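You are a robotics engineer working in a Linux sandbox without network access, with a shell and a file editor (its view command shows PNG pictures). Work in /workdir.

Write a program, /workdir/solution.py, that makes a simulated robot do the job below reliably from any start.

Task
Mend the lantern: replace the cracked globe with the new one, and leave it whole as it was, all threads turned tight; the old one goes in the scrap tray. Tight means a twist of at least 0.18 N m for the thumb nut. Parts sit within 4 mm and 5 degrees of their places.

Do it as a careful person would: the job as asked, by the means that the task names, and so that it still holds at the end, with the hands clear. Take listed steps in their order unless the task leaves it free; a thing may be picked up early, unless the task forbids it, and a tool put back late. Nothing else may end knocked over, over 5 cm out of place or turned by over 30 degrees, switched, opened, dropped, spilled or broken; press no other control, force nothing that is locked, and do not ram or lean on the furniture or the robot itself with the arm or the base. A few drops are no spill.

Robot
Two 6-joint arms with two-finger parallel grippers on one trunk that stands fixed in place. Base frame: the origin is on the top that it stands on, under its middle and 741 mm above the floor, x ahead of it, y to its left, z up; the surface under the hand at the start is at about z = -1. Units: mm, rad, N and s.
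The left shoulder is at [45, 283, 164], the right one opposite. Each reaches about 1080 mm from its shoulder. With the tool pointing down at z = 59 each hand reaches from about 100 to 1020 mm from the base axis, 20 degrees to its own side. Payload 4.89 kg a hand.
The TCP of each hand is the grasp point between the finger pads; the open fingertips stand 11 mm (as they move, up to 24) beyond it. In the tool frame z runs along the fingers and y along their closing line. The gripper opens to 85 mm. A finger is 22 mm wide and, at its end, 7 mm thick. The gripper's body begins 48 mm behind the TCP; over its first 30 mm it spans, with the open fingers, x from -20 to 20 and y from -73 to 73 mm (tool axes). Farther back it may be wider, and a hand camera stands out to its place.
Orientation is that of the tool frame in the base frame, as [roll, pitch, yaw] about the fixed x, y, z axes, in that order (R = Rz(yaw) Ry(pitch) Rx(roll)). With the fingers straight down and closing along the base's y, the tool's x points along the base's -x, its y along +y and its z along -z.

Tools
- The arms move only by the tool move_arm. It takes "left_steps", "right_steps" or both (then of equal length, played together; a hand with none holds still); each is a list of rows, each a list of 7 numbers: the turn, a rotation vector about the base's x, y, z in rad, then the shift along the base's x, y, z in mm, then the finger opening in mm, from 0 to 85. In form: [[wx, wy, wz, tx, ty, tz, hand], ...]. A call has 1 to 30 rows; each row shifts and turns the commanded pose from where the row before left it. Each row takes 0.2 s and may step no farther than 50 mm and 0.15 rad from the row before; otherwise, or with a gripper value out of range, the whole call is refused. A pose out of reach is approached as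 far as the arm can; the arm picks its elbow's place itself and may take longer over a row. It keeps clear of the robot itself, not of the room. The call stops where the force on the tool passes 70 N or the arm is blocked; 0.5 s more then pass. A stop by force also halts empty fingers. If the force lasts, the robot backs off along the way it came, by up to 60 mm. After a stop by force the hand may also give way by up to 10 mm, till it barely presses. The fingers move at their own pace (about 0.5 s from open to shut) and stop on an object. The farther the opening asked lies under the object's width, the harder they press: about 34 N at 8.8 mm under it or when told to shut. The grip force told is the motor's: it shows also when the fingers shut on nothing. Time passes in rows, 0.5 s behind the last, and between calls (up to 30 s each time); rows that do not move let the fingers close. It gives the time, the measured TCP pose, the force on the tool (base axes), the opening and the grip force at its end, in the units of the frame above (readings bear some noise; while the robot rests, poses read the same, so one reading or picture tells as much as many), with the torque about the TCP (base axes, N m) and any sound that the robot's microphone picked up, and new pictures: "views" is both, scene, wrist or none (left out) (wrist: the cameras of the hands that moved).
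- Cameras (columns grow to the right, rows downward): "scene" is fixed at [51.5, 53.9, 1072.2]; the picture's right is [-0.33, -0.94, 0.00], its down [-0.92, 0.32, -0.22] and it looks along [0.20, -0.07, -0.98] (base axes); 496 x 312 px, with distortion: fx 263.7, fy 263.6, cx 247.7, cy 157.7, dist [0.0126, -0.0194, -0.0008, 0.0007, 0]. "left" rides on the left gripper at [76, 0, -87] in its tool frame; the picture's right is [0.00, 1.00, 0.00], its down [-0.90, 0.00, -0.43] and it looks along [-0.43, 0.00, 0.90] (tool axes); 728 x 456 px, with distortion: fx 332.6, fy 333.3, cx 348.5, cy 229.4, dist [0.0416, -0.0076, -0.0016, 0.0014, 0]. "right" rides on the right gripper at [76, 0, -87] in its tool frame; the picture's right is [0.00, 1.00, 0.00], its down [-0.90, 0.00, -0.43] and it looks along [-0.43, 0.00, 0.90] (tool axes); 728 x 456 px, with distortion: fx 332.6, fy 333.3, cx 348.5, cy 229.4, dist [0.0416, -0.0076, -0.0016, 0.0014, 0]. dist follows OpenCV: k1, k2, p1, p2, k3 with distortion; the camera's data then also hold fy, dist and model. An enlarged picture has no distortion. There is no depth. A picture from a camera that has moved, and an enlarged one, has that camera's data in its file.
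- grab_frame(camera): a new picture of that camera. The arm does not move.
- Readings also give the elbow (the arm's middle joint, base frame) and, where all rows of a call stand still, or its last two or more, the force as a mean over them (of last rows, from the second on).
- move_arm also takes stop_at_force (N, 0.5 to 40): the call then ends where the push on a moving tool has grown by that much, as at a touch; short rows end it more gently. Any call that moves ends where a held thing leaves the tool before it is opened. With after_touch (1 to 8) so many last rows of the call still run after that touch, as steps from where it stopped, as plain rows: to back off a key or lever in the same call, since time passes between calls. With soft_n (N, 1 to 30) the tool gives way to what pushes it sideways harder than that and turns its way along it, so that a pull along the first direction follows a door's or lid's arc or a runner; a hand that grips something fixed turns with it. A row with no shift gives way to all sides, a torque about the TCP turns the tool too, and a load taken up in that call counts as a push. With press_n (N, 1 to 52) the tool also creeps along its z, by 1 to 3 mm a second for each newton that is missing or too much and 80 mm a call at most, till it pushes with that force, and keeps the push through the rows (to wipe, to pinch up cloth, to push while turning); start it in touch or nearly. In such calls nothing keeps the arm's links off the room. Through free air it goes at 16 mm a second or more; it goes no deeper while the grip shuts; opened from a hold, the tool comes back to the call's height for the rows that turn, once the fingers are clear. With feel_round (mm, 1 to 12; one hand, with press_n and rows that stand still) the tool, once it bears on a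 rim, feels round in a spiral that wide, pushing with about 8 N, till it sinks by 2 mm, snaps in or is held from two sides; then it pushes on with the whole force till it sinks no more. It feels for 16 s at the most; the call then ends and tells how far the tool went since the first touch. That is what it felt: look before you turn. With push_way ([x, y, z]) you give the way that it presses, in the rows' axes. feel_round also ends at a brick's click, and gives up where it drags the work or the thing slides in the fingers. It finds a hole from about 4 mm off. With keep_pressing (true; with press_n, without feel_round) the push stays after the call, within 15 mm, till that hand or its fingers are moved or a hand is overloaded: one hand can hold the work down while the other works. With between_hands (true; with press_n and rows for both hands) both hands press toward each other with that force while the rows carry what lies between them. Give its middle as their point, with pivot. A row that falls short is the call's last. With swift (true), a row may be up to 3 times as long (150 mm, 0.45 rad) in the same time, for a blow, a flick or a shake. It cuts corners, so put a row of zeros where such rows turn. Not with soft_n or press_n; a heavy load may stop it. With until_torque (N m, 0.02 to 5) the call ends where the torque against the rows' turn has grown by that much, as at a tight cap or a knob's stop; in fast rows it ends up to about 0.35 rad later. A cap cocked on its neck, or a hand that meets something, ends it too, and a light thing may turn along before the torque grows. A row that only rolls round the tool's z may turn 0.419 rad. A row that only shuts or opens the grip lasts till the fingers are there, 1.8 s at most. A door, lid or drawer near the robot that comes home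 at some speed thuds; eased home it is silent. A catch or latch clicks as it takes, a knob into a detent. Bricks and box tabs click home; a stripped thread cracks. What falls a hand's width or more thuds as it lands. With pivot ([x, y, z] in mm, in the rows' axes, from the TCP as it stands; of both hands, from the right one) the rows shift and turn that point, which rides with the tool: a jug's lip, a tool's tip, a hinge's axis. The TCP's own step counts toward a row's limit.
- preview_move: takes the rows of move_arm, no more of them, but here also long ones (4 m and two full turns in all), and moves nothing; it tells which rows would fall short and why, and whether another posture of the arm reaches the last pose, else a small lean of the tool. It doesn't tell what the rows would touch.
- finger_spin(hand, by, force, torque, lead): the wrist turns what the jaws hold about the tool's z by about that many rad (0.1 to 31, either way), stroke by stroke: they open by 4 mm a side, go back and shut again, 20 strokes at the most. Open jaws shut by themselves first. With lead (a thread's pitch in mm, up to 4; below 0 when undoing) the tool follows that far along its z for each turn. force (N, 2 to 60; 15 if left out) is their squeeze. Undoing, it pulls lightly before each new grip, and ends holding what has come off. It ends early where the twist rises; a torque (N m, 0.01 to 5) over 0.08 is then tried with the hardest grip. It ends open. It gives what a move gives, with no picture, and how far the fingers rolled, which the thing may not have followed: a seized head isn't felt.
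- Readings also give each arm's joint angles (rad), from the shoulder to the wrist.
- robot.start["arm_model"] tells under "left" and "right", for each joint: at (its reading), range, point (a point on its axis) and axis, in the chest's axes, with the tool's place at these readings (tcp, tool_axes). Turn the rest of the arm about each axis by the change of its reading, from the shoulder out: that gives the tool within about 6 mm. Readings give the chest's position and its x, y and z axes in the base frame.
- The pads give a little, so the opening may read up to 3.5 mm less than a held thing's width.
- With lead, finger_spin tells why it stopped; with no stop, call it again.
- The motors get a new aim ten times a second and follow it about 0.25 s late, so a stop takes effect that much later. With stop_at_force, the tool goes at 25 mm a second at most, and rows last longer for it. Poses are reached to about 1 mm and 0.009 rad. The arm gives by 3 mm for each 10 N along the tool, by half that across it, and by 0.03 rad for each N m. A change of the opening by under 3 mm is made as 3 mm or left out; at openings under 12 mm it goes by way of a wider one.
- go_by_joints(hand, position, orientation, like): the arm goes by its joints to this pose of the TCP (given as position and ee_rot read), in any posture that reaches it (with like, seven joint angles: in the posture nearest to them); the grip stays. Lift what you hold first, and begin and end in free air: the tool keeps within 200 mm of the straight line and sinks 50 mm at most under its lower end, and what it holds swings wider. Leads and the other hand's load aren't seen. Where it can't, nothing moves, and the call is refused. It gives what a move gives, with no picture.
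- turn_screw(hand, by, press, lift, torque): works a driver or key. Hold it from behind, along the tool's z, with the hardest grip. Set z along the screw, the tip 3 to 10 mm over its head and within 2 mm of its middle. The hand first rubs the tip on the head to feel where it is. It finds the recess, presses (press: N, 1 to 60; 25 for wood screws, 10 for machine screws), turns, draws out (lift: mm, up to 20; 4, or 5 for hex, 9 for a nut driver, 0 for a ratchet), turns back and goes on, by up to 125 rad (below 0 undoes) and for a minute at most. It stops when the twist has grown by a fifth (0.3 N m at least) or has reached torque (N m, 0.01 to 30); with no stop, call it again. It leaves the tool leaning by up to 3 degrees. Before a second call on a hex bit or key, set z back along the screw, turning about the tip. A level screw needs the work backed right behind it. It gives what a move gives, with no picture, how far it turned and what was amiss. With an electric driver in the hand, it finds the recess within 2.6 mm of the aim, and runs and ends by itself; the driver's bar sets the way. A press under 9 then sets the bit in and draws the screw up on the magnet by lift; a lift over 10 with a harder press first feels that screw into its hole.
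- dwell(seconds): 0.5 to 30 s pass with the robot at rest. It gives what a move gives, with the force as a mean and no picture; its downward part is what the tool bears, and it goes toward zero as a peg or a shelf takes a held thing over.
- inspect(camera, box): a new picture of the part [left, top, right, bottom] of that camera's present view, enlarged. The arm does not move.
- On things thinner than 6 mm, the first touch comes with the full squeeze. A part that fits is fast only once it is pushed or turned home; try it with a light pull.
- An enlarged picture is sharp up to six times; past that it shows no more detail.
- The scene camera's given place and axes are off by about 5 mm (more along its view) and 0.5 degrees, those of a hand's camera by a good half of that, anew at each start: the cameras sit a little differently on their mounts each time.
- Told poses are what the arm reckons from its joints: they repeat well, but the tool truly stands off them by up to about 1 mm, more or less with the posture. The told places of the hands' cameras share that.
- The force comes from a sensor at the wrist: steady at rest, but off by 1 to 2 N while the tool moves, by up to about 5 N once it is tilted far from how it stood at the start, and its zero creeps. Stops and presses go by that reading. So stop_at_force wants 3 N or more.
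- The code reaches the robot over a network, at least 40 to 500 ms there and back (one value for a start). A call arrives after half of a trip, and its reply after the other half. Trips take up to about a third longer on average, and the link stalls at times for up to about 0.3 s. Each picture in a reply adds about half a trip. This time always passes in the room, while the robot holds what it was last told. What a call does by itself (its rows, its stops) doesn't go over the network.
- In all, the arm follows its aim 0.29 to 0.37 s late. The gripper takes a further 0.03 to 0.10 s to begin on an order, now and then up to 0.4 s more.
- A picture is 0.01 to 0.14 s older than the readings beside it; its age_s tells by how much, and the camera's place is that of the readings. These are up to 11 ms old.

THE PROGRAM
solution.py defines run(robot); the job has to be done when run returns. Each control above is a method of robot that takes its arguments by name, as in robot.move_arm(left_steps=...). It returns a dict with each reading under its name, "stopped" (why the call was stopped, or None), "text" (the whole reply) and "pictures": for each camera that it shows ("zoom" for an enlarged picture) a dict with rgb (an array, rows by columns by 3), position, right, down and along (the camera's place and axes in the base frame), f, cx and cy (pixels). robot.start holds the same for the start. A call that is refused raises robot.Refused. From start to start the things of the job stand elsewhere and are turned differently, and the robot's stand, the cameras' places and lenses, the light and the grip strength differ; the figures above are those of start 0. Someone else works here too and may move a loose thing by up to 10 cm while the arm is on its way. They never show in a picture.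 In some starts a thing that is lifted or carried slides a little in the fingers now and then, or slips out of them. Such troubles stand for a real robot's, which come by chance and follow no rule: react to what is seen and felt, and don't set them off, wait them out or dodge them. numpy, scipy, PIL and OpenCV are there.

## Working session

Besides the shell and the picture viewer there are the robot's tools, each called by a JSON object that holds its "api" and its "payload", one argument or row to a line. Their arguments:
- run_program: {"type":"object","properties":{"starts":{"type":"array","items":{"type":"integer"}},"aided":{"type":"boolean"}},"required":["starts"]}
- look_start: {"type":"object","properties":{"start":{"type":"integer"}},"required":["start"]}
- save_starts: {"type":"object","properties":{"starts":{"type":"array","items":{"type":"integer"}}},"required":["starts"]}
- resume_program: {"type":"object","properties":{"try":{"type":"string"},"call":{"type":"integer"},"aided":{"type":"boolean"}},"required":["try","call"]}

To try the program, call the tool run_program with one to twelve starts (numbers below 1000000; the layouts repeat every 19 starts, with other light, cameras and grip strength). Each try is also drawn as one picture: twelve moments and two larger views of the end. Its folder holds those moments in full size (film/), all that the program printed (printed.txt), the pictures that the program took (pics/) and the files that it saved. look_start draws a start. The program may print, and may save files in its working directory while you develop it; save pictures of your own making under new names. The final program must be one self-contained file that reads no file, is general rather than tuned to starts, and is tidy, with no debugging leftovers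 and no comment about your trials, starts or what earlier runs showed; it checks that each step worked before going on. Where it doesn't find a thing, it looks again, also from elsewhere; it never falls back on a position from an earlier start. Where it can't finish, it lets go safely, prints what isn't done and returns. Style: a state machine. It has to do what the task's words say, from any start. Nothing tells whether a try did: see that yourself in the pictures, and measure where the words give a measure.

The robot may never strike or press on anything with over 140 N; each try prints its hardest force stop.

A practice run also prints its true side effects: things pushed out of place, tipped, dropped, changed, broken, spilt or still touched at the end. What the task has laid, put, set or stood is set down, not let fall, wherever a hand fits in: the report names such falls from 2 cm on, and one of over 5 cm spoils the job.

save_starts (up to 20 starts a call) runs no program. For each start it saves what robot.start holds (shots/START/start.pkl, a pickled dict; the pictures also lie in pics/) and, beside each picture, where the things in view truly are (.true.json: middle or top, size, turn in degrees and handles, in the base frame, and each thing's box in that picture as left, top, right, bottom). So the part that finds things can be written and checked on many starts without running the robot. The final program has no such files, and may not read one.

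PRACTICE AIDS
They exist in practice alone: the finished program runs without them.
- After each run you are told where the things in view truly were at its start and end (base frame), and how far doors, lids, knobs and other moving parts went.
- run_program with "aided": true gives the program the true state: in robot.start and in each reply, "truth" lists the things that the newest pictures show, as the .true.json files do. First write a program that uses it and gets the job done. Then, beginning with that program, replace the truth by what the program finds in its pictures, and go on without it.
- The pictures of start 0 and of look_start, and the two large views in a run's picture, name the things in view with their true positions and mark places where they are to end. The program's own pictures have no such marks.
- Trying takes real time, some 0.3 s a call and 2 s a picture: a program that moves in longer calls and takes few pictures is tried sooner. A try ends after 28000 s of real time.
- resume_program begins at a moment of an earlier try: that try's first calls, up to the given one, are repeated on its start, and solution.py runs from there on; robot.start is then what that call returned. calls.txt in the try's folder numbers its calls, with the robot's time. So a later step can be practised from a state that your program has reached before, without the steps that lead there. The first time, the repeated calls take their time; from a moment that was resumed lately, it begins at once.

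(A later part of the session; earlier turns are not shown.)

```bash
cd /workdir; python3 -c "
import json,pickle
for i in range(19):
    s=pickle.load(open(f'shots/{i}/start.pkl','rb'))
    t=json.load(open(f'shots/{i}/pics/000_scene.true.json'))
    p=s['pictures']['scene']
    print(i,s['left_position'],s['right_position'],p['position'],p['right'],p['along'],p['f'],p['rgb'].shape, s['pictures']['left']['f'],s['pictures']['left']['rgb'].shape)
    for x in (t if isinstance(t,list) else t['things']): print('   ',x)
"
```

```text
0 [508.2, 237.1, 383.4] [515.8, -220.6, 388.0] [  51.5   53.9 1072.2] [-0.3319 -0.9433  0.    ] [ 0.204  -0.0718 -0.9763] 263.7 (312, 496, 3) 332.6 (456, 728, 3)
    {'name': 'hire lantern', 'centre': [175.0, 16.0, 101.0], 'size': [112.0, 112.0, 203.0], 'yaw': -162.0, 'tilt': 0, 'foot_top_z': [-1.0, 202.0], 'box': [237, 175, 265, 197]}
    {'name': 'new globe', 'centre': [149.0, -140.0, 37.0], 'size': [57.0, 57.0, 75.0], 'yaw': -3.0, 'tilt': 0, 'foot_top_z': [-1.0, 74.0], 'box': [282, 167, 299, 183]}
    {'name': 'lantern hood', 'centre': [175.0, 16.0, 171.0], 'size': [100.0, 100.0, 34.0], 'yaw': -162.0, 'tilt': 0, 'foot_top_z': [154.0, 188.0], 'box': [236, 163, 265, 192]}
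    {'name': 'thumb nut', 'centre': [175.0, 16.0, 196.0], 'size': [28.0, 28.0, 16.0], 'yaw': -162.0, 'tilt': 0, 'foot_top_z': [188.0, 204.0], 'box': [247, 172, 255, 181]}
    {'name': 'scrap tray inside', 'top': [302.0, 171.0, 3.0], 'size': [140.0, 110.0], 'yaw': -101.0}
    {'name': 'lantern leaflet', 'centre': [559.0, -100.0, 132.0], 'size': [420.0, 193.0, 265.0], 'yaw': -106.0, 'tilt': 0, 'foot_top_z': [-1.0, 264.0], 'box': [184, 38, 305, 116]}
    {'name': 'scrap tray', 'centre': [302.0, 171.0, 14.0], 'size': [150.0, 120.0, 30.0], 'yaw': -101.0, 'tilt': 0, 'foot_top_z': [-1.0, 29.0], 'box': [185, 149, 225, 184]}
1 [377.1, 95.1, 438.5] [542.7, -246.9, 394.2] [-94.5   4.1 841.8] [ 0.0616 -0.9981  0.    ] [ 0.464   0.0286 -0.8853] 248.1 (312, 496, 3) 332.6 (456, 728, 3)
    {'name': 'hire lantern', 'centre': [394.0, -97.0, 93.0], 'size': [112.0, 112.0, 203.0], 'yaw': -143.0, 'tilt': 0, 'foot_top_z': [-8.0, 195.0], 'box': [268, 117, 297, 161]}
    {'name': 'new globe', 'centre': [169.0, -38.0, 29.0], 'size': [57.0, 57.0, 75.0], 'yaw': -151.0, 'tilt': 0, 'foot_top_z': [-8.0, 67.0], 'box': [257, 188, 275, 212]}
    {'name': 'lantern hood', 'centre': [394.0, -97.0, 164.0], 'size': [100.0, 100.0, 34.0], 'yaw': -143.0, 'tilt': 0, 'foot_top_z': [147.0, 181.0], 'box': [273, 115, 302, 139]}
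    {'name': 'thumb nut', 'centre': [394.0, -97.0, 189.0], 'size': [28.0, 28.0, 16.0], 'yaw': -143.0, 'tilt': 0, 'foot_top_z': [181.0, 197.0], 'box': [284, 114, 294, 123]}
    {'name': 'cracked globe', 'centre': [394.0, -97.0, 109.0], 'size': [57.0, 57.0, 75.0], 'yaw': -143.0, 'tilt': 0, 'foot_top_z': [72.0, 147.0], 'box': [277, 135, 292, 144]}
    {'name': 'scrap tray inside', 'top': [319.0, 242.0, -4.0], 'size': [140.0, 110.0], 'yaw': -95.0}
    {'name': 'lantern leaflet', 'centre': [658.0, 25.0, 124.0], 'size': [420.0, 193.0, 265.0], 'yaw': -84.0, 'tilt': 0, 'foot_top_z': [-8.0, 257.0], 'box': [196, 32, 313, 115]}
2 [455.4, 328.0, 446.4] [466.5, -88.6, 406.2] [-621.6 -299.  1090.1] [ 0.452 -0.892  0.   ] [ 0.6553  0.332  -0.6785] 416.3 (312, 496, 3) 332.6 (456, 728, 3)
    {'name': 'hire lantern', 'centre': [195.0, 64.0, 101.0], 'size': [112.0, 112.0, 203.0], 'yaw': -129.0, 'tilt': 0, 'foot_top_z': [0.0, 203.0], 'box': [249, 175, 280, 232]}
    {'name': 'new globe', 'centre': [96.0, -190.0, 37.0], 'size': [57.0, 57.0, 75.0], 'yaw': -146.0, 'tilt': 0, 'foot_top_z': [0.0, 75.0], 'box': [316, 249, 339, 280]}
    {'name': 'lantern hood', 'centre': [195.0, 64.0, 172.0], 'size': [100.0, 100.0, 34.0], 'yaw': -129.0, 'tilt': 0, 'foot_top_z': [155.0, 189.0], 'box': [247, 175, 279, 199]}
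    {'name': 'thumb nut', 'centre': [195.0, 64.0, 197.0], 'size': [28.0, 28.0, 16.0], 'yaw': -129.0, 'tilt': 0, 'foot_top_z': [189.0, 205.0], 'box': [259, 171, 269, 181]}
    {'name': 'cracked globe', 'centre': [195.0, 64.0, 117.0], 'size': [57.0, 57.0, 75.0], 'yaw': -129.0, 'tilt': 0, 'foot_top_z': [80.0, 155.0], 'box': [253, 196, 272, 208]}
    {'name': 'scrap tray inside', 'top': [274.0, 269.0, 4.0], 'size': [140.0, 110.0], 'yaw': -98.0}
    {'name': 'lantern leaflet', 'centre': [482.0, 62.0, 132.0], 'size': [420.0, 193.0, 265.0], 'yaw': -115.0, 'tilt': 0, 'foot_top_z': [0.0, 265.0], 'box': [240, 77, 360, 211]}
3 [439.8, 178.9, 441.3] [497.2, -260.6, 433.3] [-426.6 -373.2  653.1] [ 0.5573 -0.8303  0.    ] [ 0.7401  0.4967 -0.4535] 416.3 (312, 496, 3) 332.6 (456, 728, 3)
    {'name': 'hire lantern', 'centre': [165.0, -57.0, 93.0], 'size': [112.0, 112.0, 203.0], 'yaw': -112.0, 'tilt': 0, 'foot_top_z': [-9.0, 194.0], 'box': [253, 216, 306, 314]}
    {'name': 'new globe', 'centre': [360.0, -10.0, 29.0], 'size': [57.0, 57.0, 75.0], 'yaw': 65.0, 'tilt': 0, 'foot_top_z': [-9.0, 66.0], 'box': [291, 210, 314, 246]}
    {'name': 'lantern hood', 'centre': [165.0, -57.0, 163.0], 'size': [100.0, 100.0, 34.0], 'yaw': -112.0, 'tilt': 0, 'foot_top_z': [146.0, 180.0], 'box': [257, 219, 306, 253]}
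    {'name': 'thumb nut', 'centre': [165.0, -57.0, 188.0], 'size': [28.0, 28.0, 16.0], 'yaw': -112.0, 'tilt': 0, 'foot_top_z': [180.0, 196.0], 'box': [275, 212, 290, 225]}
    {'name': 'cracked globe', 'centre': [165.0, -57.0, 109.0], 'size': [57.0, 57.0, 75.0], 'yaw': -112.0, 'tilt': 0, 'foot_top_z': [71.0, 146.0], 'box': [266, 250, 295, 273]}
    {'name': 'scrap tray inside', 'top': [313.0, 241.0, -5.0], 'size': [140.0, 110.0], 'yaw': -98.0}
    {'name': 'lantern leaflet', 'centre': [624.0, 72.0, 124.0], 'size': [420.0, 193.0, 265.0], 'yaw': -109.0, 'tilt': 0, 'foot_top_z': [-9.0, 257.0], 'box': [251, 86, 369, 230]}
4 [465.8, 90.9, 393.7] [496.9, -259.9, 434.2] [   4.4 -763.9  651.1] [ 0.929  -0.3701  0.    ] [ 0.3173  0.7964 -0.5148] 416.3 (312, 496, 3) 332.6 (456, 728, 3)
    {'name': 'hire lantern', 'centre': [274.0, -41.0, 98.0], 'size': [112.0, 112.0, 203.0], 'yaw': -142.0, 'tilt': 0, 'foot_top_z': [-4.0, 199.0], 'box': [213, 153, 261, 240]}
    {'name': 'new globe', 'centre': [220.0, -255.0, 34.0], 'size': [57.0, 57.0, 75.0], 'yaw': 0.0, 'tilt': 0, 'foot_top_z': [-4.0, 71.0], 'box': [235, 261, 265, 311]}
    {'name': 'lantern hood', 'centre': [274.0, -41.0, 168.0], 'size': [100.0, 100.0, 34.0], 'yaw': -142.0, 'tilt': 0, 'foot_top_z': [151.0, 185.0], 'box': [213, 156, 258, 185]}
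    {'name': 'thumb nut', 'centre': [274.0, -41.0, 193.0], 'size': [28.0, 28.0, 16.0], 'yaw': -142.0, 'tilt': 0, 'foot_top_z': [185.0, 201.0], 'box': [229, 150, 242, 161]}
    {'name': 'cracked globe', 'centre': [274.0, -41.0, 114.0], 'size': [57.0, 57.0, 75.0], 'yaw': -142.0, 'tilt': 0, 'foot_top_z': [76.0, 151.0], 'box': [224, 183, 249, 204]}
    {'name': 'scrap tray inside', 'top': [213.0, 146.0, 0.0], 'size': [140.0, 110.0], 'yaw': -82.0}
    {'name': 'lantern leaflet', 'centre': [584.0, -112.0, 129.0], 'size': [420.0, 193.0, 265.0], 'yaw': -87.0, 'tilt': 0, 'foot_top_z': [-4.0, 262.0], 'box': [287, 82, 480, 283]}
5 [469.8, 67.8, 433.6] [586.3, -405.6, 388.6] [-101.9   10.   836.2] [ 0.1692 -0.9856  0.    ] [ 0.3778  0.0649 -0.9236] 216.3 (312, 496, 3) 332.6 (456, 728, 3)
    {'name': 'hire lantern', 'centre': [203.0, -76.0, 95.0], 'size': [112.0, 112.0, 203.0], 'yaw': -84.0, 'tilt': 0, 'foot_top_z': [-7.0, 196.0], 'box': [270, 152, 299, 185]}
    {'name': 'new globe', 'centre': [236.0, -282.0, 31.0], 'size': [57.0, 57.0, 75.0], 'yaw': 155.0, 'tilt': 0, 'foot_top_z': [-7.0, 68.0], 'box': [327, 159, 349, 179]}
    {'name': 'lantern hood', 'centre': [203.0, -76.0, 165.0], 'size': [100.0, 100.0, 34.0], 'yaw': -84.0, 'tilt': 0, 'foot_top_z': [148.0, 182.0], 'box': [275, 145, 304, 171]}
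    {'name': 'thumb nut', 'centre': [203.0, -76.0, 190.0], 'size': [28.0, 28.0, 16.0], 'yaw': -84.0, 'tilt': 0, 'foot_top_z': [182.0, 198.0], 'box': [288, 148, 297, 158]}
    {'name': 'scrap tray inside', 'top': [213.0, 207.0, -3.0], 'size': [140.0, 110.0], 'yaw': -86.0}
    {'name': 'enamel mug', 'centre': [677.0, -486.0, 33.0], 'size': [118.0, 86.0, 80.0], 'yaw': -80.0, 'tilt': 0, 'foot_top_z': [-7.0, 73.0], 'handles': [[686.0, -542.0, 44.0]], 'box': [371, 75, 399, 100]}
    {'name': 'lantern leaflet', 'centre': [490.0, -136.0, 126.0], 'size': [420.0, 193.0, 265.0], 'yaw': -95.0, 'tilt': 0, 'foot_top_z': [-7.0, 258.0], 'box': [254, 51, 384, 144]}
6 [381.8, 71.7, 441.3] [543.8, -389.4, 411.2] [-180.3  129.7 1417.9] [-0.3655 -0.9308  0.    ] [ 0.3737 -0.1467 -0.9159] 398.7 (312, 496, 3) 332.6 (456, 728, 3)
    {'name': 'hire lantern', 'centre': [153.0, -80.0, 95.0], 'size': [112.0, 112.0, 203.0], 'yaw': -82.0, 'tilt': 0, 'foot_top_z': [-7.0, 196.0], 'box': [253, 196, 285, 228]}
    {'name': 'new globe', 'centre': [320.0, -59.0, 31.0], 'size': [57.0, 57.0, 75.0], 'yaw': 54.0, 'tilt': 0, 'foot_top_z': [-7.0, 68.0], 'box': [239, 162, 255, 183]}
    {'name': 'lantern hood', 'centre': [153.0, -80.0, 165.0], 'size': [100.0, 100.0, 34.0], 'yaw': -82.0, 'tilt': 0, 'foot_top_z': [148.0, 182.0], 'box': [256, 187, 286, 216]}
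    {'name': 'thumb nut', 'centre': [153.0, -80.0, 190.0], 'size': [28.0, 28.0, 16.0], 'yaw': -82.0, 'tilt': 0, 'foot_top_z': [182.0, 198.0], 'box': [267, 192, 276, 202]}
    {'name': 'scrap tray inside', 'top': [293.0, 153.0, -3.0], 'size': [140.0, 110.0], 'yaw': -97.0}
    {'name': 'lantern leaflet', 'centre': [520.0, -74.0, 126.0], 'size': [420.0, 193.0, 265.0], 'yaw': -111.0, 'tilt': 0, 'foot_top_z': [-7.0, 259.0], 'box': [175, 81, 291, 153]}
    {'name': 'enamel mug', 'centre': [620.0, -614.0, 33.0], 'size': [118.0, 86.0, 80.0], 'yaw': -91.0, 'tilt': 0, 'foot_top_z': [-7.0, 73.0], 'handles': [[618.0, -670.0, 44.0]], 'box': [330, 52, 359, 80]}
7 [544.6, 481.5, 352.2] [474.4, 2.3, 424.1] [-102.    -4.   835.6] [-0.0698 -0.9976  0.    ] [ 0.3727 -0.0261 -0.9276] 227.2 (312, 496, 3) 332.6 (456, 728, 3)
    {'name': 'hire lantern', 'centre': [203.0, 98.0, 93.0], 'size': [112.0, 112.0, 203.0], 'yaw': -119.0, 'tilt': 0, 'foot_top_z': [-8.0, 195.0], 'box': [200, 146, 231, 182]}
    {'name': 'new globe', 'centre': [205.0, -189.0, 29.0], 'size': [57.0, 57.0, 75.0], 'yaw': 165.0, 'tilt': 0, 'foot_top_z': [-8.0, 67.0], 'box': [282, 149, 300, 170]}
    {'name': 'lantern hood', 'centre': [203.0, 98.0, 164.0], 'size': [100.0, 100.0, 34.0], 'yaw': -119.0, 'tilt': 0, 'foot_top_z': [147.0, 181.0], 'box': [195, 138, 226, 167]}
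    {'name': 'thumb nut', 'centre': [203.0, 98.0, 189.0], 'size': [28.0, 28.0, 16.0], 'yaw': -119.0, 'tilt': 0, 'foot_top_z': [181.0, 197.0], 'box': [203, 142, 213, 152]}
    {'name': 'scrap tray inside', 'top': [186.0, 275.0, -4.0], 'size': [140.0, 110.0], 'yaw': -76.0}
    {'name': 'lantern leaflet', 'centre': [480.0, 0.0, 125.0], 'size': [420.0, 193.0, 265.0], 'yaw': -80.0, 'tilt': 0, 'foot_top_z': [-8.0, 257.0], 'box': [169, 37, 291, 136]}
8 [474.1, 21.5, 387.6] [430.3, -577.5, 395.0] [ -39.7  120.2 1159.2] [-0.5828 -0.8126  0.    ] [ 0.3363 -0.2412 -0.9104] 305.3 (312, 496, 3) 332.6 (456, 728, 3)
    {'name': 'hire lantern', 'centre': [287.0, -173.0, 94.0], 'size': [112.0, 112.0, 203.0], 'yaw': 176.0, 'tilt': 0, 'foot_top_z': [-7.0, 196.0], 'box': [245, 157, 274, 191]}
    {'name': 'new globe', 'centre': [55.0, -138.0, 30.0], 'size': [57.0, 57.0, 75.0], 'yaw': -141.0, 'tilt': 0, 'foot_top_z': [-7.0, 68.0], 'box': [280, 218, 299, 237]}
    {'name': 'lantern hood', 'centre': [287.0, -173.0, 165.0], 'size': [100.0, 100.0, 34.0], 'yaw': 176.0, 'tilt': 0, 'foot_top_z': [148.0, 182.0], 'box': [246, 150, 275, 176]}
    {'name': 'thumb nut', 'centre': [287.0, -173.0, 190.0], 'size': [28.0, 28.0, 16.0], 'yaw': 176.0, 'tilt': 0, 'foot_top_z': [182.0, 198.0], 'box': [257, 154, 265, 162]}
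    {'name': 'scrap tray inside', 'top': [300.0, 131.0, -3.0], 'size': [140.0, 110.0], 'yaw': -104.0}
    {'name': 'lantern leaflet', 'centre': [469.0, -204.0, 125.0], 'size': [420.0, 193.0, 265.0], 'yaw': -102.0, 'tilt': 0, 'foot_top_z': [-7.0, 258.0], 'box': [179, 76, 293, 179]}
    {'name': 'enamel mug', 'centre': [537.0, -668.0, 33.0], 'size': [118.0, 86.0, 80.0], 'yaw': -98.0, 'tilt': 0, 'foot_top_z': [-7.0, 73.0], 'handles': [[529.0, -724.0, 44.0]], 'box': [301, 62, 325, 89]}
    {'name': 'scrap tray', 'centre': [300.0, 131.0, 8.0], 'size': [150.0, 120.0, 30.0], 'yaw': -104.0, 'tilt': 0, 'foot_top_z': [-7.0, 23.0], 'box': [168, 197, 216, 241]}
9 [550.7, 375.6, 371.7] [541.8, -144.7, 373.6] [  70.8   75.2 1089.8] [-0.3109 -0.9504  0.    ] [ 0.2728 -0.0893 -0.9579] 254.6 (312, 496, 3) 332.6 (456, 728, 3)
    {'name': 'hire lantern', 'centre': [186.0, -14.0, 92.0], 'size': [112.0, 112.0, 203.0], 'yaw': -118.0, 'tilt': 0, 'foot_top_z': [-10.0, 193.0], 'box': [246, 193, 273, 214]}
    {'name': 'new globe', 'centre': [391.0, 66.0, 28.0], 'size': [57.0, 57.0, 75.0], 'yaw': 93.0, 'tilt': 0, 'foot_top_z': [-10.0, 65.0], 'box': [220, 151, 235, 168]}
    {'name': 'lantern hood', 'centre': [186.0, -14.0, 162.0], 'size': [100.0, 100.0, 34.0], 'yaw': -118.0, 'tilt': 0, 'foot_top_z': [145.0, 179.0], 'box': [248, 182, 275, 209]}
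    {'name': 'thumb nut', 'centre': [186.0, -14.0, 187.0], 'size': [28.0, 28.0, 16.0], 'yaw': -118.0, 'tilt': 0, 'foot_top_z': [179.0, 195.0], 'box': [258, 190, 267, 198]}
    {'name': 'scrap tray inside', 'top': [339.0, 232.0, -6.0], 'size': [140.0, 110.0], 'yaw': -102.0}
    {'name': 'lantern leaflet', 'centre': [604.0, -70.0, 123.0], 'size': [420.0, 193.0, 265.0], 'yaw': -100.0, 'tilt': 0, 'foot_top_z': [-10.0, 256.0], 'box': [184, 61, 295, 137]}
10 [367.8, 125.5, 464.5] [492.3, -338.2, 434.4] [ -32.3  125.4 1042.1] [-0.5595 -0.8288  0.    ] [ 0.3744 -0.2527 -0.8922] 304.5 (312, 496, 3) 332.6 (456, 728, 3)
    {'name': 'hire lantern', 'centre': [368.0, -61.0, 101.0], 'size': [112.0, 112.0, 203.0], 'yaw': -103.0, 'tilt': 0, 'foot_top_z': [-1.0, 202.0], 'box': [212, 154, 244, 194]}
    {'name': 'new globe', 'centre': [221.0, -178.0, 37.0], 'size': [57.0, 57.0, 75.0], 'yaw': -173.0, 'tilt': 0, 'foot_top_z': [-1.0, 74.0], 'box': [270, 179, 288, 202]}
    {'name': 'lantern hood', 'centre': [368.0, -61.0, 171.0], 'size': [100.0, 100.0, 34.0], 'yaw': -103.0, 'tilt': 0, 'foot_top_z': [154.0, 188.0], 'box': [210, 148, 241, 176]}
    {'name': 'thumb nut', 'centre': [368.0, -61.0, 196.0], 'size': [28.0, 28.0, 16.0], 'yaw': -103.0, 'tilt': 0, 'foot_top_z': [188.0, 204.0], 'box': [220, 151, 229, 161]}
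    {'name': 'cracked globe', 'centre': [368.0, -61.0, 117.0], 'size': [57.0, 57.0, 75.0], 'yaw': -103.0, 'tilt': 0, 'foot_top_z': [79.0, 154.0], 'box': [220, 174, 235, 179]}
    {'name': 'scrap tray inside', 'top': [336.0, 151.0, 3.0], 'size': [140.0, 110.0], 'yaw': -100.0}
    {'name': 'lantern leaflet', 'centre': [547.0, -81.0, 132.0], 'size': [420.0, 193.0, 265.0], 'yaw': -98.0, 'tilt': 0, 'foot_top_z': [-1.0, 264.0], 'box': [141, 67, 266, 185]}
11 [563.9, 556.5, 367.2] [473.9, 28.2, 411.2] [ 265.  -547.9  702.9] [ 0.9939 -0.1104  0.    ] [ 0.0846  0.762  -0.642 ] 416.3 (312, 496, 3) 332.6 (456, 728, 3)
    {'name': 'hire lantern', 'centre': [269.0, 121.0, 93.0], 'size': [112.0, 112.0, 203.0], 'yaw': -101.0, 'tilt': 0, 'foot_top_z': [-8.0, 195.0], 'box': [191, 139, 241, 228]}
    {'name': 'new globe', 'centre': [333.0, -30.0, 29.0], 'size': [57.0, 57.0, 75.0], 'yaw': -52.0, 'tilt': 0, 'foot_top_z': [-8.0, 67.0], 'box': [238, 227, 268, 273]}
    {'name': 'lantern hood', 'centre': [269.0, 121.0, 164.0], 'size': [100.0, 100.0, 34.0], 'yaw': -101.0, 'tilt': 0, 'foot_top_z': [147.0, 181.0], 'box': [188, 141, 236, 175]}
    {'name': 'thumb nut', 'centre': [269.0, 121.0, 189.0], 'size': [28.0, 28.0, 16.0], 'yaw': -101.0, 'tilt': 0, 'foot_top_z': [181.0, 197.0], 'box': [203, 134, 218, 148]}
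    {'name': 'cracked globe', 'centre': [269.0, 121.0, 109.0], 'size': [57.0, 57.0, 75.0], 'yaw': -101.0, 'tilt': 0, 'foot_top_z': [72.0, 147.0], 'box': [200, 171, 228, 192]}
    {'name': 'lantern leaflet', 'centre': [598.0, 89.0, 125.0], 'size': [420.0, 193.0, 265.0], 'yaw': -68.0, 'tilt': 0, 'foot_top_z': [-8.0, 257.0], 'box': [277, 59, 499, 296]}
12 [560.8, 12.5, 380.9] [492.4, -488.7, 395.3] [  50.   -28.6 1041.7] [-0.4068 -0.9135  0.    ] [ 0.2964 -0.132  -0.9459] 282.6 (312, 496, 3) 332.6 (456, 728, 3)
    {'name': 'hire lantern', 'centre': [330.0, -117.0, 98.0], 'size': [112.0, 112.0, 203.0], 'yaw': -106.0, 'tilt': 0, 'foot_top_z': [-3.0, 200.0], 'box': [225, 156, 256, 188]}
    {'name': 'new globe', 'centre': [348.0, -302.0, 34.0], 'size': [57.0, 57.0, 75.0], 'yaw': 84.0, 'tilt': 0, 'foot_top_z': [-3.0, 72.0], 'box': [275, 137, 292, 158]}
    {'name': 'lantern hood', 'centre': [330.0, -117.0, 169.0], 'size': [100.0, 100.0, 34.0], 'yaw': -106.0, 'tilt': 0, 'foot_top_z': [152.0, 186.0], 'box': [224, 147, 254, 176]}
    {'name': 'thumb nut', 'centre': [330.0, -117.0, 194.0], 'size': [28.0, 28.0, 16.0], 'yaw': -106.0, 'tilt': 0, 'foot_top_z': [186.0, 202.0], 'box': [235, 152, 244, 162]}
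    {'name': 'scrap tray inside', 'top': [310.0, 99.0, 1.0], 'size': [140.0, 110.0], 'yaw': -92.0}
    {'name': 'lantern leaflet', 'centre': [636.0, -249.0, 129.0], 'size': [420.0, 193.0, 265.0], 'yaw': -106.0, 'tilt': 0, 'foot_top_z': [-3.0, 262.0], 'box': [175, 35, 298, 124]}
    {'name': 'enamel mug', 'centre': [703.0, -636.0, 37.0], 'size': [118.0, 86.0, 80.0], 'yaw': -86.0, 'tilt': 0, 'foot_top_z': [-3.0, 77.0], 'handles': [[706.0, -693.0, 48.0]], 'box': [302, 34, 329, 62]}
13 [465.1, 313.6, 459.2] [381.4, -68.9, 437.7] [-156.   652.   682.6] [-0.7824 -0.6228  0.    ] [ 0.5077 -0.6379 -0.5791] 410.1 (312, 496, 3) 332.6 (456, 728, 3)
    {'name': 'hire lantern', 'centre': [294.0, 56.0, 97.0], 'size': [112.0, 112.0, 203.0], 'yaw': -168.0, 'tilt': 0, 'foot_top_z': [-4.0, 199.0], 'box': [235, 139, 277, 224]}
    {'name': 'new globe', 'centre': [270.0, -110.0, 33.0], 'size': [57.0, 57.0, 75.0], 'yaw': -31.0, 'tilt': 0, 'foot_top_z': [-4.0, 71.0]}
    {'name': 'lantern hood', 'centre': [294.0, 56.0, 168.0], 'size': [100.0, 100.0, 34.0], 'yaw': -168.0, 'tilt': 0, 'foot_top_z': [151.0, 185.0], 'box': [236, 142, 281, 171]}
    {'name': 'thumb nut', 'centre': [294.0, 56.0, 193.0], 'size': [28.0, 28.0, 16.0], 'yaw': -168.0, 'tilt': 0, 'foot_top_z': [185.0, 201.0], 'box': [252, 135, 265, 147]}
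    {'name': 'cracked globe', 'centre': [294.0, 56.0, 113.0], 'size': [57.0, 57.0, 75.0], 'yaw': -168.0, 'tilt': 0, 'foot_top_z': [76.0, 151.0], 'box': [245, 169, 271, 190]}
    {'name': 'scrap tray inside', 'top': [341.0, 252.0, 0.0], 'size': [140.0, 110.0], 'yaw': -99.0}
    {'name': 'lantern leaflet', 'centre': [637.0, -67.0, 128.0], 'size': [420.0, 193.0, 265.0], 'yaw': -88.0, 'tilt': 0, 'foot_top_z': [-4.0, 261.0], 'box': [107, 47, 258, 187]}
14 [541.3, 147.9, 368.7] [482.8, -285.5, 450.7] [ 44.5 647.4 684. ] [-0.8815 -0.4722  0.    ] [ 0.3601 -0.6722 -0.6469] 416.3 (312, 496, 3) 332.6 (456, 728, 3)
    {'name': 'hire lantern', 'centre': [245.0, -16.0, 97.0], 'size': [112.0, 112.0, 203.0], 'yaw': -136.0, 'tilt': 0, 'foot_top_z': [-5.0, 198.0], 'box': [288, 123, 339, 213]}
    {'name': 'new globe', 'centre': [193.0, -225.0, 33.0], 'size': [57.0, 57.0, 75.0], 'yaw': -95.0, 'tilt': 0, 'foot_top_z': [-5.0, 70.0], 'box': [350, 122, 378, 159]}
    {'name': 'lantern hood', 'centre': [245.0, -16.0, 167.0], 'size': [100.0, 100.0, 34.0], 'yaw': -136.0, 'tilt': 0, 'foot_top_z': [150.0, 184.0], 'box': [295, 125, 344, 158]}
    {'name': 'thumb nut', 'centre': [245.0, -16.0, 192.0], 'size': [28.0, 28.0, 16.0], 'yaw': -136.0, 'tilt': 0, 'foot_top_z': [184.0, 200.0], 'box': [314, 119, 329, 132]}
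    {'name': 'cracked globe', 'centre': [245.0, -16.0, 113.0], 'size': [57.0, 57.0, 75.0], 'yaw': -136.0, 'tilt': 0, 'foot_top_z': [75.0, 150.0], 'box': [302, 154, 331, 177]}
    {'name': 'scrap tray inside', 'top': [310.0, 155.0, -1.0], 'size': [140.0, 110.0], 'yaw': -104.0}
    {'name': 'lantern leaflet', 'centre': [475.0, -192.0, 128.0], 'size': [420.0, 193.0, 265.0], 'yaw': -97.0, 'tilt': 0, 'foot_top_z': [-5.0, 261.0], 'box': [182, 38, 325, 184]}
    {'name': 'scrap tray', 'centre': [310.0, 155.0, 10.0], 'size': [150.0, 120.0, 30.0], 'yaw': -104.0, 'tilt': 0, 'foot_top_z': [-5.0, 25.0], 'box': [208, 196, 297, 273]}
15 [567.8, 536.6, 355.0] [560.0, -37.4, 378.0] [ 294.6 -776.   493.8] [0.9908 0.1352 0.    ] [-0.1284  0.9413 -0.3123] 373.2 (312, 496, 3) 332.6 (456, 728, 3)
    {'name': 'hire lantern', 'centre': [332.0, 147.0, 95.0], 'size': [112.0, 112.0, 203.0], 'yaw': -72.0, 'tilt': 0, 'foot_top_z': [-7.0, 196.0], 'box': [283, 197, 326, 241]}
    {'name': 'new globe', 'centre': [109.0, -118.0, 31.0], 'size': [57.0, 57.0, 75.0], 'yaw': 43.0, 'tilt': 0, 'foot_top_z': [-7.0, 68.0], 'box': [185, 247, 213, 293]}
    {'name': 'lantern hood', 'centre': [332.0, 147.0, 165.0], 'size': [100.0, 100.0, 34.0], 'yaw': -72.0, 'tilt': 0, 'foot_top_z': [148.0, 182.0], 'box': [287, 163, 327, 184]}
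    {'name': 'thumb nut', 'centre': [332.0, 147.0, 190.0], 'size': [28.0, 28.0, 16.0], 'yaw': -72.0, 'tilt': 0, 'foot_top_z': [182.0, 198.0], 'box': [302, 157, 313, 166]}
    {'name': 'cracked globe', 'centre': [332.0, 147.0, 111.0], 'size': [57.0, 57.0, 75.0], 'yaw': -72.0, 'tilt': 0, 'foot_top_z': [73.0, 148.0], 'box': [294, 183, 318, 206]}
    {'name': 'scrap tray inside', 'top': [154.0, 96.0, -3.0], 'size': [140.0, 110.0], 'yaw': 103.0}
    {'name': 'lantern leaflet', 'centre': [574.0, 135.0, 126.0], 'size': [420.0, 193.0, 265.0], 'yaw': -66.0, 'tilt': 0, 'foot_top_z': [-7.0, 258.0], 'box': [326, 121, 499, 296]}
16 [459.6, 119.1, 391.3] [488.7, -274.8, 454.2] [ -19.7  275.5 1410.9] [-0.8385 -0.5448  0.    ] [ 0.2021 -0.3111 -0.9287] 416.3 (312, 496, 3) 332.6 (456, 728, 3)
    {'name': 'hire lantern', 'centre': [358.0, -83.0, 101.0], 'size': [112.0, 112.0, 203.0], 'yaw': -71.0, 'tilt': 0, 'foot_top_z': [-1.0, 202.0], 'box': [194, 150, 226, 187]}
    {'name': 'new globe', 'centre': [157.0, -194.0, 37.0], 'size': [57.0, 57.0, 75.0], 'yaw': -43.0, 'tilt': 0, 'foot_top_z': [-1.0, 74.0], 'box': [266, 163, 284, 184]}
    {'name': 'lantern hood', 'centre': [358.0, -83.0, 171.0], 'size': [100.0, 100.0, 34.0], 'yaw': -71.0, 'tilt': 0, 'foot_top_z': [154.0, 188.0], 'box': [191, 142, 222, 171]}
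    {'name': 'thumb nut', 'centre': [358.0, -83.0, 196.0], 'size': [28.0, 28.0, 16.0], 'yaw': -71.0, 'tilt': 0, 'foot_top_z': [188.0, 204.0], 'box': [201, 146, 210, 156]}
    {'name': 'cracked globe', 'centre': [358.0, -83.0, 117.0], 'size': [57.0, 57.0, 75.0], 'yaw': -71.0, 'tilt': 0, 'foot_top_z': [79.0, 154.0]}
    {'name': 'scrap tray inside', 'top': [318.0, 216.0, 3.0], 'size': [140.0, 110.0], 'yaw': -104.0}
    {'name': 'lantern leaflet', 'centre': [600.0, -158.0, 132.0], 'size': [420.0, 193.0, 265.0], 'yaw': -101.0, 'tilt': 0, 'foot_top_z': [-1.0, 264.0], 'box': [105, 39, 226, 178]}
    {'name': 'scrap tray', 'centre': [318.0, 216.0, 14.0], 'size': [150.0, 120.0, 30.0], 'yaw': -104.0, 'tilt': 0, 'foot_top_z': [-1.0, 29.0], 'box': [139, 220, 196, 277]}
17 [440.0, 178.6, 445.0] [454.1, -138.2, 405.4] [-118.8 -281.1  861.3] [ 0.5817 -0.8134  0.    ] [ 0.5876  0.4202 -0.6915] 416.3 (312, 496, 3) 332.6 (456, 728, 3)
    {'name': 'hire lantern', 'centre': [427.0, -56.0, 96.0], 'size': [112.0, 112.0, 203.0], 'yaw': -108.0, 'tilt': 0, 'foot_top_z': [-5.0, 198.0], 'box': [284, 193, 332, 268]}
    {'name': 'new globe', 'centre': [329.0, 103.0, 32.0], 'size': [57.0, 57.0, 75.0], 'yaw': 108.0, 'tilt': 0, 'foot_top_z': [-5.0, 70.0], 'box': [217, 216, 242, 253]}
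    {'name': 'lantern hood', 'centre': [427.0, -56.0, 167.0], 'size': [100.0, 100.0, 34.0], 'yaw': -108.0, 'tilt': 0, 'foot_top_z': [150.0, 184.0], 'box': [290, 191, 337, 227]}
    {'name': 'thumb nut', 'centre': [427.0, -56.0, 192.0], 'size': [28.0, 28.0, 16.0], 'yaw': -108.0, 'tilt': 0, 'foot_top_z': [184.0, 200.0], 'box': [309, 188, 323, 202]}
    {'name': 'cracked globe', 'centre': [427.0, -56.0, 112.0], 'size': [57.0, 57.0, 75.0], 'yaw': -108.0, 'tilt': 0, 'foot_top_z': [75.0, 150.0], 'box': [298, 221, 323, 238]}
    {'name': 'scrap tray inside', 'top': [297.0, 252.0, -1.0], 'size': [140.0, 110.0], 'yaw': -92.0}
    {'name': 'lantern leaflet', 'centre': [623.0, -13.0, 127.0], 'size': [420.0, 193.0, 265.0], 'yaw': -95.0, 'tilt': 0, 'foot_top_z': [-5.0, 260.0], 'box': [249, 73, 443, 257]}
18 [474.1, 29.1, 413.9] [474.8, -498.7, 354.8] [-366.7  276.5  736.2] [-0.5817 -0.8134  0.    ] [ 0.6527 -0.4668 -0.5967] 373.1 (312, 496, 3) 332.6 (456, 728, 3)
    {'name': 'hire lantern', 'centre': [248.0, -97.0, 95.0], 'size': [112.0, 112.0, 203.0], 'yaw': -162.0, 'tilt': 0, 'foot_top_z': [-7.0, 196.0], 'box': [208, 161, 250, 235]}
    {'name': 'lantern hood', 'centre': [248.0, -97.0, 165.0], 'size': [100.0, 100.0, 34.0], 'yaw': -162.0, 'tilt': 0, 'foot_top_z': [148.0, 182.0], 'box': [207, 163, 248, 190]}
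    {'name': 'thumb nut', 'centre': [248.0, -97.0, 190.0], 'size': [28.0, 28.0, 16.0], 'yaw': -162.0, 'tilt': 0, 'foot_top_z': [182.0, 198.0], 'box': [221, 157, 233, 168]}
    {'name': 'cracked globe', 'centre': [248.0, -97.0, 111.0], 'size': [57.0, 57.0, 75.0], 'yaw': -162.0, 'tilt': 0, 'foot_top_z': [73.0, 148.0], 'box': [216, 187, 240, 205]}
    {'name': 'scrap tray inside', 'top': [227.0, 119.0, -3.0], 'size': [140.0, 110.0], 'yaw': -91.0}
    {'name': 'lantern leaflet', 'centre': [464.0, 10.0, 126.0], 'size': [420.0, 193.0, 265.0], 'yaw': -83.0, 'tilt': 0, 'foot_top_z': [-7.0, 259.0], 'box': [83, 84, 227, 249]}
    {'name': 'enamel mug', 'centre': [634.0, -608.0, 33.0], 'size': [118.0, 86.0, 80.0], 'yaw': -85.0, 'tilt': 0, 'foot_top_z': [-7.0, 73.0], 'handles': [[639.0, -665.0, 44.0]], 'box': [269, 88, 294, 116]}
```

```bash
cd /workdir; mkdir -p view; python3 -c "
import pickle,numpy as np,cv2
ims=[]
for i in range(19):
    s=pickle.load(open(f'shots/{i}/start.pkl','rb'))
    im=s['pictures']['scene']['rgb'][:,:,::-1].copy()
    cv2.putText(im,str(i),(5,25),0,0.9,(0,255,255),2)
    ims.append(im)
ims.append(ims[0]*0)
cv2.imwrite('view/a.png',np.vstack([np.hstack(ims[r*3:r*3+3]) for r in range(3)]))
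cv2.imwrite('view/b.png',np.vstack([np.hstack((ims+ims[-1:])[9+r*3:9+r*3+3]) for r in range(4)]))
"
```

```text
(no output)
```

View /workdir/view/a.png

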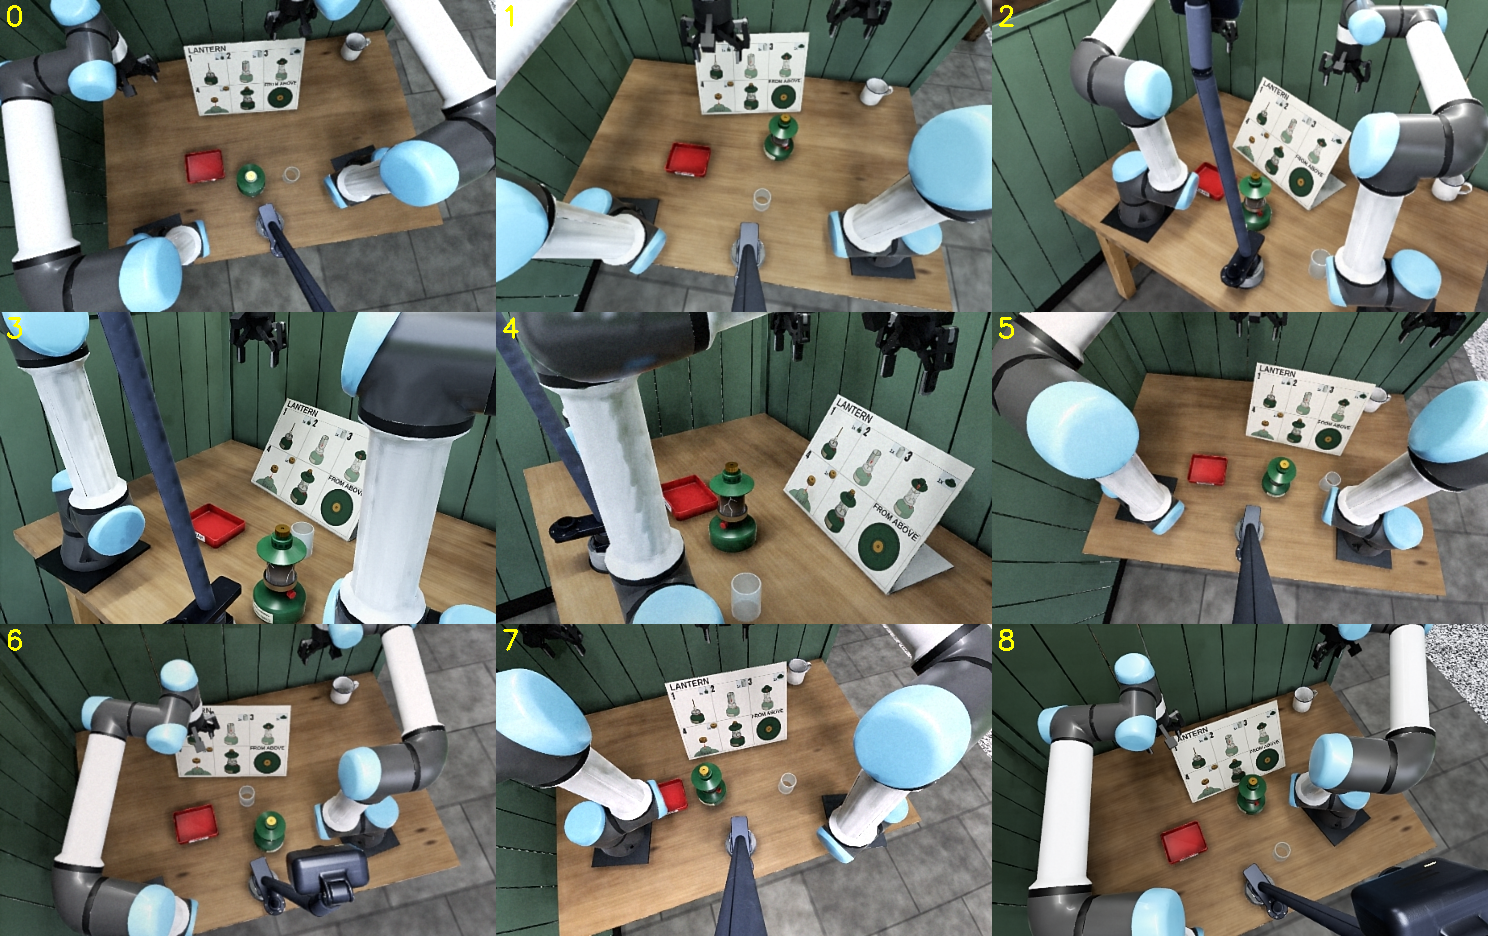

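View /workdir/view/b.png

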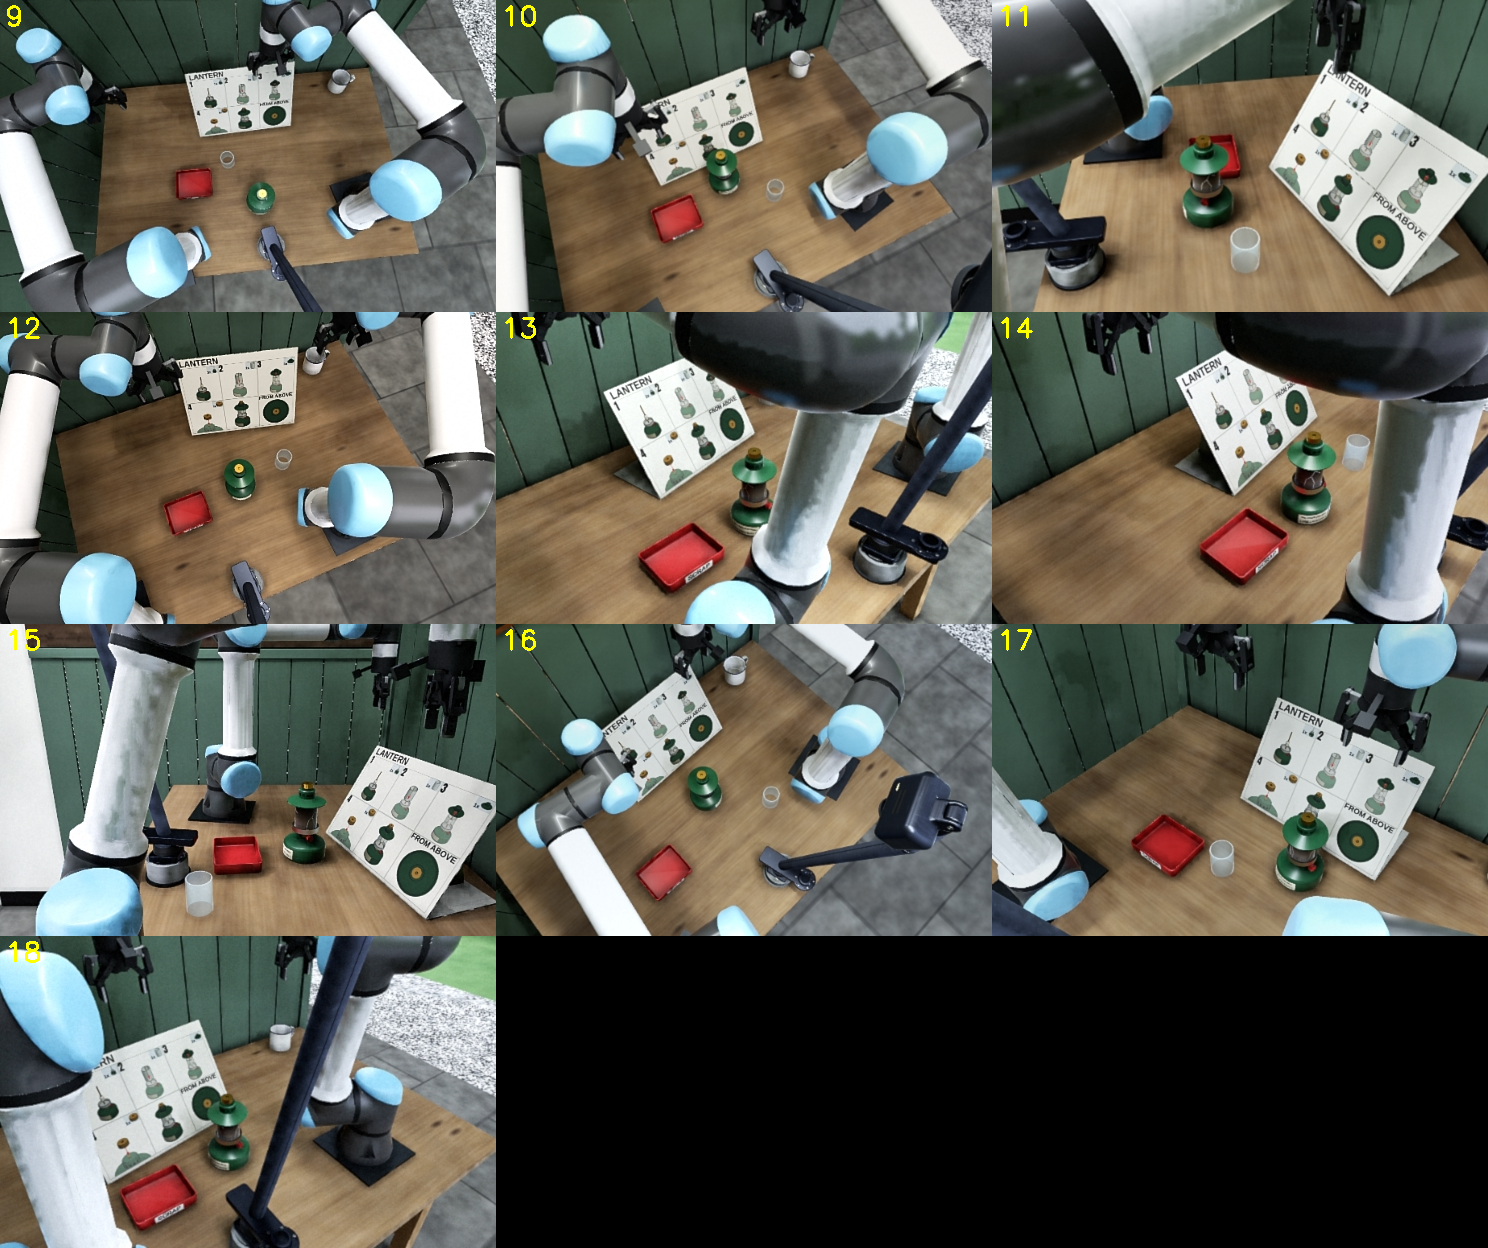

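```bash
cd /workdir; cat > lib0.py <<'EOF'
import numpy as np, cv2, pickle, os
from scipy.spatial.transform import Rotation as Rot
def pose(r,h): return np.array(r[h+'_position'],float), Rot.from_euler('xyz',r[h+'_ee_rot']).as_matrix()
def down(yaw,tilt=0.0):
    # camera looks toward azimuth yaw; tilt>0 raises the fingers toward that azimuth
    R0=np.diag([-1.,1,-1])
    return (Rot.from_euler('z',yaw)*Rot.from_euler('y',-tilt)).as_matrix()@R0
class B:
    def __init__(s,robot):
        s.robot=robot; s.r=robot.start; s.gap={h:85. for h in('left','right')}; s.n=0
        s.truth={}
        s.upd(s.r)
    def upd(s,r):
        if 'left_position' in r: s.r=r
        t=r.get('truth')
        if t:
            if isinstance(t,dict): t=t.get('things',t)
            for x in t: s.truth[x['name']]=x
        return r
    def rows(s,h,p,R=None,gap=None,v=45,w=0.14):
        p0,R0=pose(s.r,h)
        if R is None:R=R0
        if gap is not None: s.gap[h]=gap
        rv=Rot.from_matrix(R@R0.T).as_rotvec(); d=np.array(p,float)-p0
        n=int(max(1,np.ceil(np.linalg.norm(d)/v),np.ceil(np.linalg.norm(rv)/w)))
        return [[*map(float,rv/n),*map(float,d/n),float(s.gap[h])]]*n
    def go(s,h,p,R=None,gap=None,v=45,w=0.14,**k):
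        rows=s.rows(h,p,R,gap,v,w)
        for i in range(0,len(rows),30):
            r=s.upd(s.robot.move_arm(**{h+'_steps':rows[i:i+30]},**k))
            if r['stopped']: print('STOP',r['stopped']); break
        s.show(h)
        return r
    def rel(s,h,d=(0,0,0),rv=(0,0,0),gap=None,n=1,**k):
        if gap is not None: s.gap[h]=gap
        r=s.upd(s.robot.move_arm(**{h+'_steps':[[*(float(x)/n for x in rv),*(float(x)/n for x in d),float(s.gap[h])]]*n},**k))
        if r['stopped']: print('STOP',r['stopped'])
        s.show(h)
        return r
    def show(s,h):
        r=s.r
        print(r['clock'],h,*[r[h+'_'+k] for k in('position','ee_rot','ft_force','torque','finger_gap','grip_force','joint angles')])
    def save(s,pic,name):
        pickle.dump(pic,open(name+'.pkl','wb'))
    def grab(s,c,name):
        r=s.upd(s.robot.grab_frame(camera=c)); p=r['pictures'][c]; s.save(p,name); return p
    def zoom(s,c,box,name):
        r=s.upd(s.robot.inspect(camera=c,box=[int(x) for x in box])); p=r['pictures']['zoom']; s.save(p,name); return p
def proj(p,X):
    d=np.atleast_2d(X)-p['position']; z=d@p['along']
    return np.c_[p['cx']+p['f']*(d@p['right'])/z,p['cy']+p.get('fy',p['f'])*(d@p['down'])/z]
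EOF
cat lib0.py - > solution.py <<'EOF'
def run(robot):
    b=B(robot)
    print(os.getcwd(),os.listdir('.'))
    print(robot.start['truth'])
    L=np.array(b.truth['hire lantern']['centre']); G=np.array(b.truth['new globe']['centre'])
    sc=robot.start['pictures']['scene']
    u=proj(sc,L)[0]
    p=b.zoom('scene',[u[0]-50,u[1]-55,u[0]+50,u[1]+55],'z0')
    print({k:(v if k!='rgb' else v.shape) for k,v in p.items()})
    bx=b.truth['lantern leaflet']['box']
    b.zoom('scene',[277,59,495,296],'z1')
    b.go('right',[L[0]+30,L[1]-150,380],down(np.pi/2))
    b.go('right',[L[0],L[1],290],down(np.pi/2))
    p=b.grab('right','top')
    u=proj(p,L+[0,0,90])[0]
    b.zoom('right',[u[0]-100,u[1]-100,u[0]+100,u[1]+100],'z2')
    b.go('right',[L[0],L[1]-140,250],down(np.pi/2,0.3))
    r=b.go('right',[L[0],L[1]-130,180],down(np.pi/2,0.9))
    print(r['text'])
    p=b.grab('right','side')
    u=proj(p,L)[0]
    b.zoom('right',[u[0]-180,max(0,u[1]-200),u[0]+180,min(455,u[1]+200)],'z3')
    r=robot.preview_move(right_steps=[[0,0,0,-200,0,0,85]])
    print(r)
    r=robot.grab_frame(camera='scene'); print(r.keys(), r['text'])
EOF
```

```text
(no output)
```

{"api": "run_program", "payload": {
  "starts": [11],
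  "aided": true
}}

```text
start 11: the program crashed; ended at 0 s after 1 calls; force stops 0; side effects: none; picture: runs/002_start11/film.png
truly, at the start (base frame, mm): hire lantern middle [269.0, 121.0, 93.0], turned -101.0 degrees; new globe middle [333.0, -30.0, 29.0], turned -52.0 degrees; lantern hood middle [269.0, 121.0, 164.0], turned -101.0 degrees; thumb nut middle [269.0, 121.0, 189.0], turned -101.0 degrees; cracked globe middle [269.0, 121.0, 109.0], turned -101.0 degrees; lantern leaflet middle [598.0, 89.0, 125.0], turned -68.0 degrees
truly, at the end (base frame, mm): hire lantern middle [269.0, 121.0, 93.0], turned -101.0 degrees; new globe middle [333.0, -30.0, 29.0], turned -52.0 degrees; lantern hood middle [269.0, 121.0, 164.0], turned -101.0 degrees; thumb nut middle [269.0, 121.0, 189.0], turned -101.0 degrees; cracked globe middle [269.0, 121.0, 109.0], turned -101.0 degrees; lantern leaflet middle [598.0, 89.0, 125.0], turned -68.0 degrees
/workdir/runs/002_start11 ['.link', 'solution.py', 'printed.txt', 'pics']
[{'name': 'hire lantern', 'centre': [269.0, 121.0, 93.0], 'size': [112.0, 112.0, 203.0], 'yaw': -101.0, 'tilt': 0, 'foot_top_z': [-8.0, 195.0]}, {'name': 'new globe', 'centre': [333.0, -30.0, 29.0], 'size': [57.0, 57.0, 75.0], 'yaw': -52.0, 'tilt': 0, 'foot_top_z': [-8.0, 67.0]}, {'name': 'lantern hood', 'centre': [269.0, 121.0, 164.0], 'size': [100.0, 100.0, 34.0], 'yaw': -101.0, 'tilt': 0, 'foot_top_z': [147.0, 181.0]}, {'name': 'thumb nut', 'centre': [269.0, 121.0, 189.0], 'size': [28.0, 28.0, 16.0], 'yaw': -101.0, 'tilt': 0, 'foot_top_z': [181.0, 197.0]}, {'name': 'cracked globe', 'centre': [269.0, 121.0, 109.0], 'size': [57.0, 57.0, 75.0], 'yaw': -101.0, 'tilt': 0, 'foot_top_z': [72.0, 147.0]}, {'name': 'lantern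 leaflet', 'centre': [598.0, 89.0, 125.0], 'size': [420.0, 193.0, 265.0], 'yaw': -68.0, 'tilt': 0, 'foot_top_z': [-8.0, 257.0]}]
{'position': array([ 265. , -547.9,  702.9]), 'right': array([ 0.9939, -0.1104,  0.    ]), 'down': array([-0.0709, -0.638 , -0.7667]), 'along': array([ 0.0846,  0.762 , -0.642 ]), 'f': 1179.4, 'cx': 340.6, 'cy': 103.8, 'age_s': 0.018, 'rgb': (312, 496, 3)}
Traceback (most recent call last):
  File "solution.py", line 61, in run
    bx=b.truth['lantern leaflet']['box']
       ~~~~~~~~~~~~~~~~~~~~~~~~~~^^^^^^^
KeyError: 'box'
```

```bash
cd /workdir; sed -i "/bx=b.truth/d" solution.py
```

```text
(no output)
```

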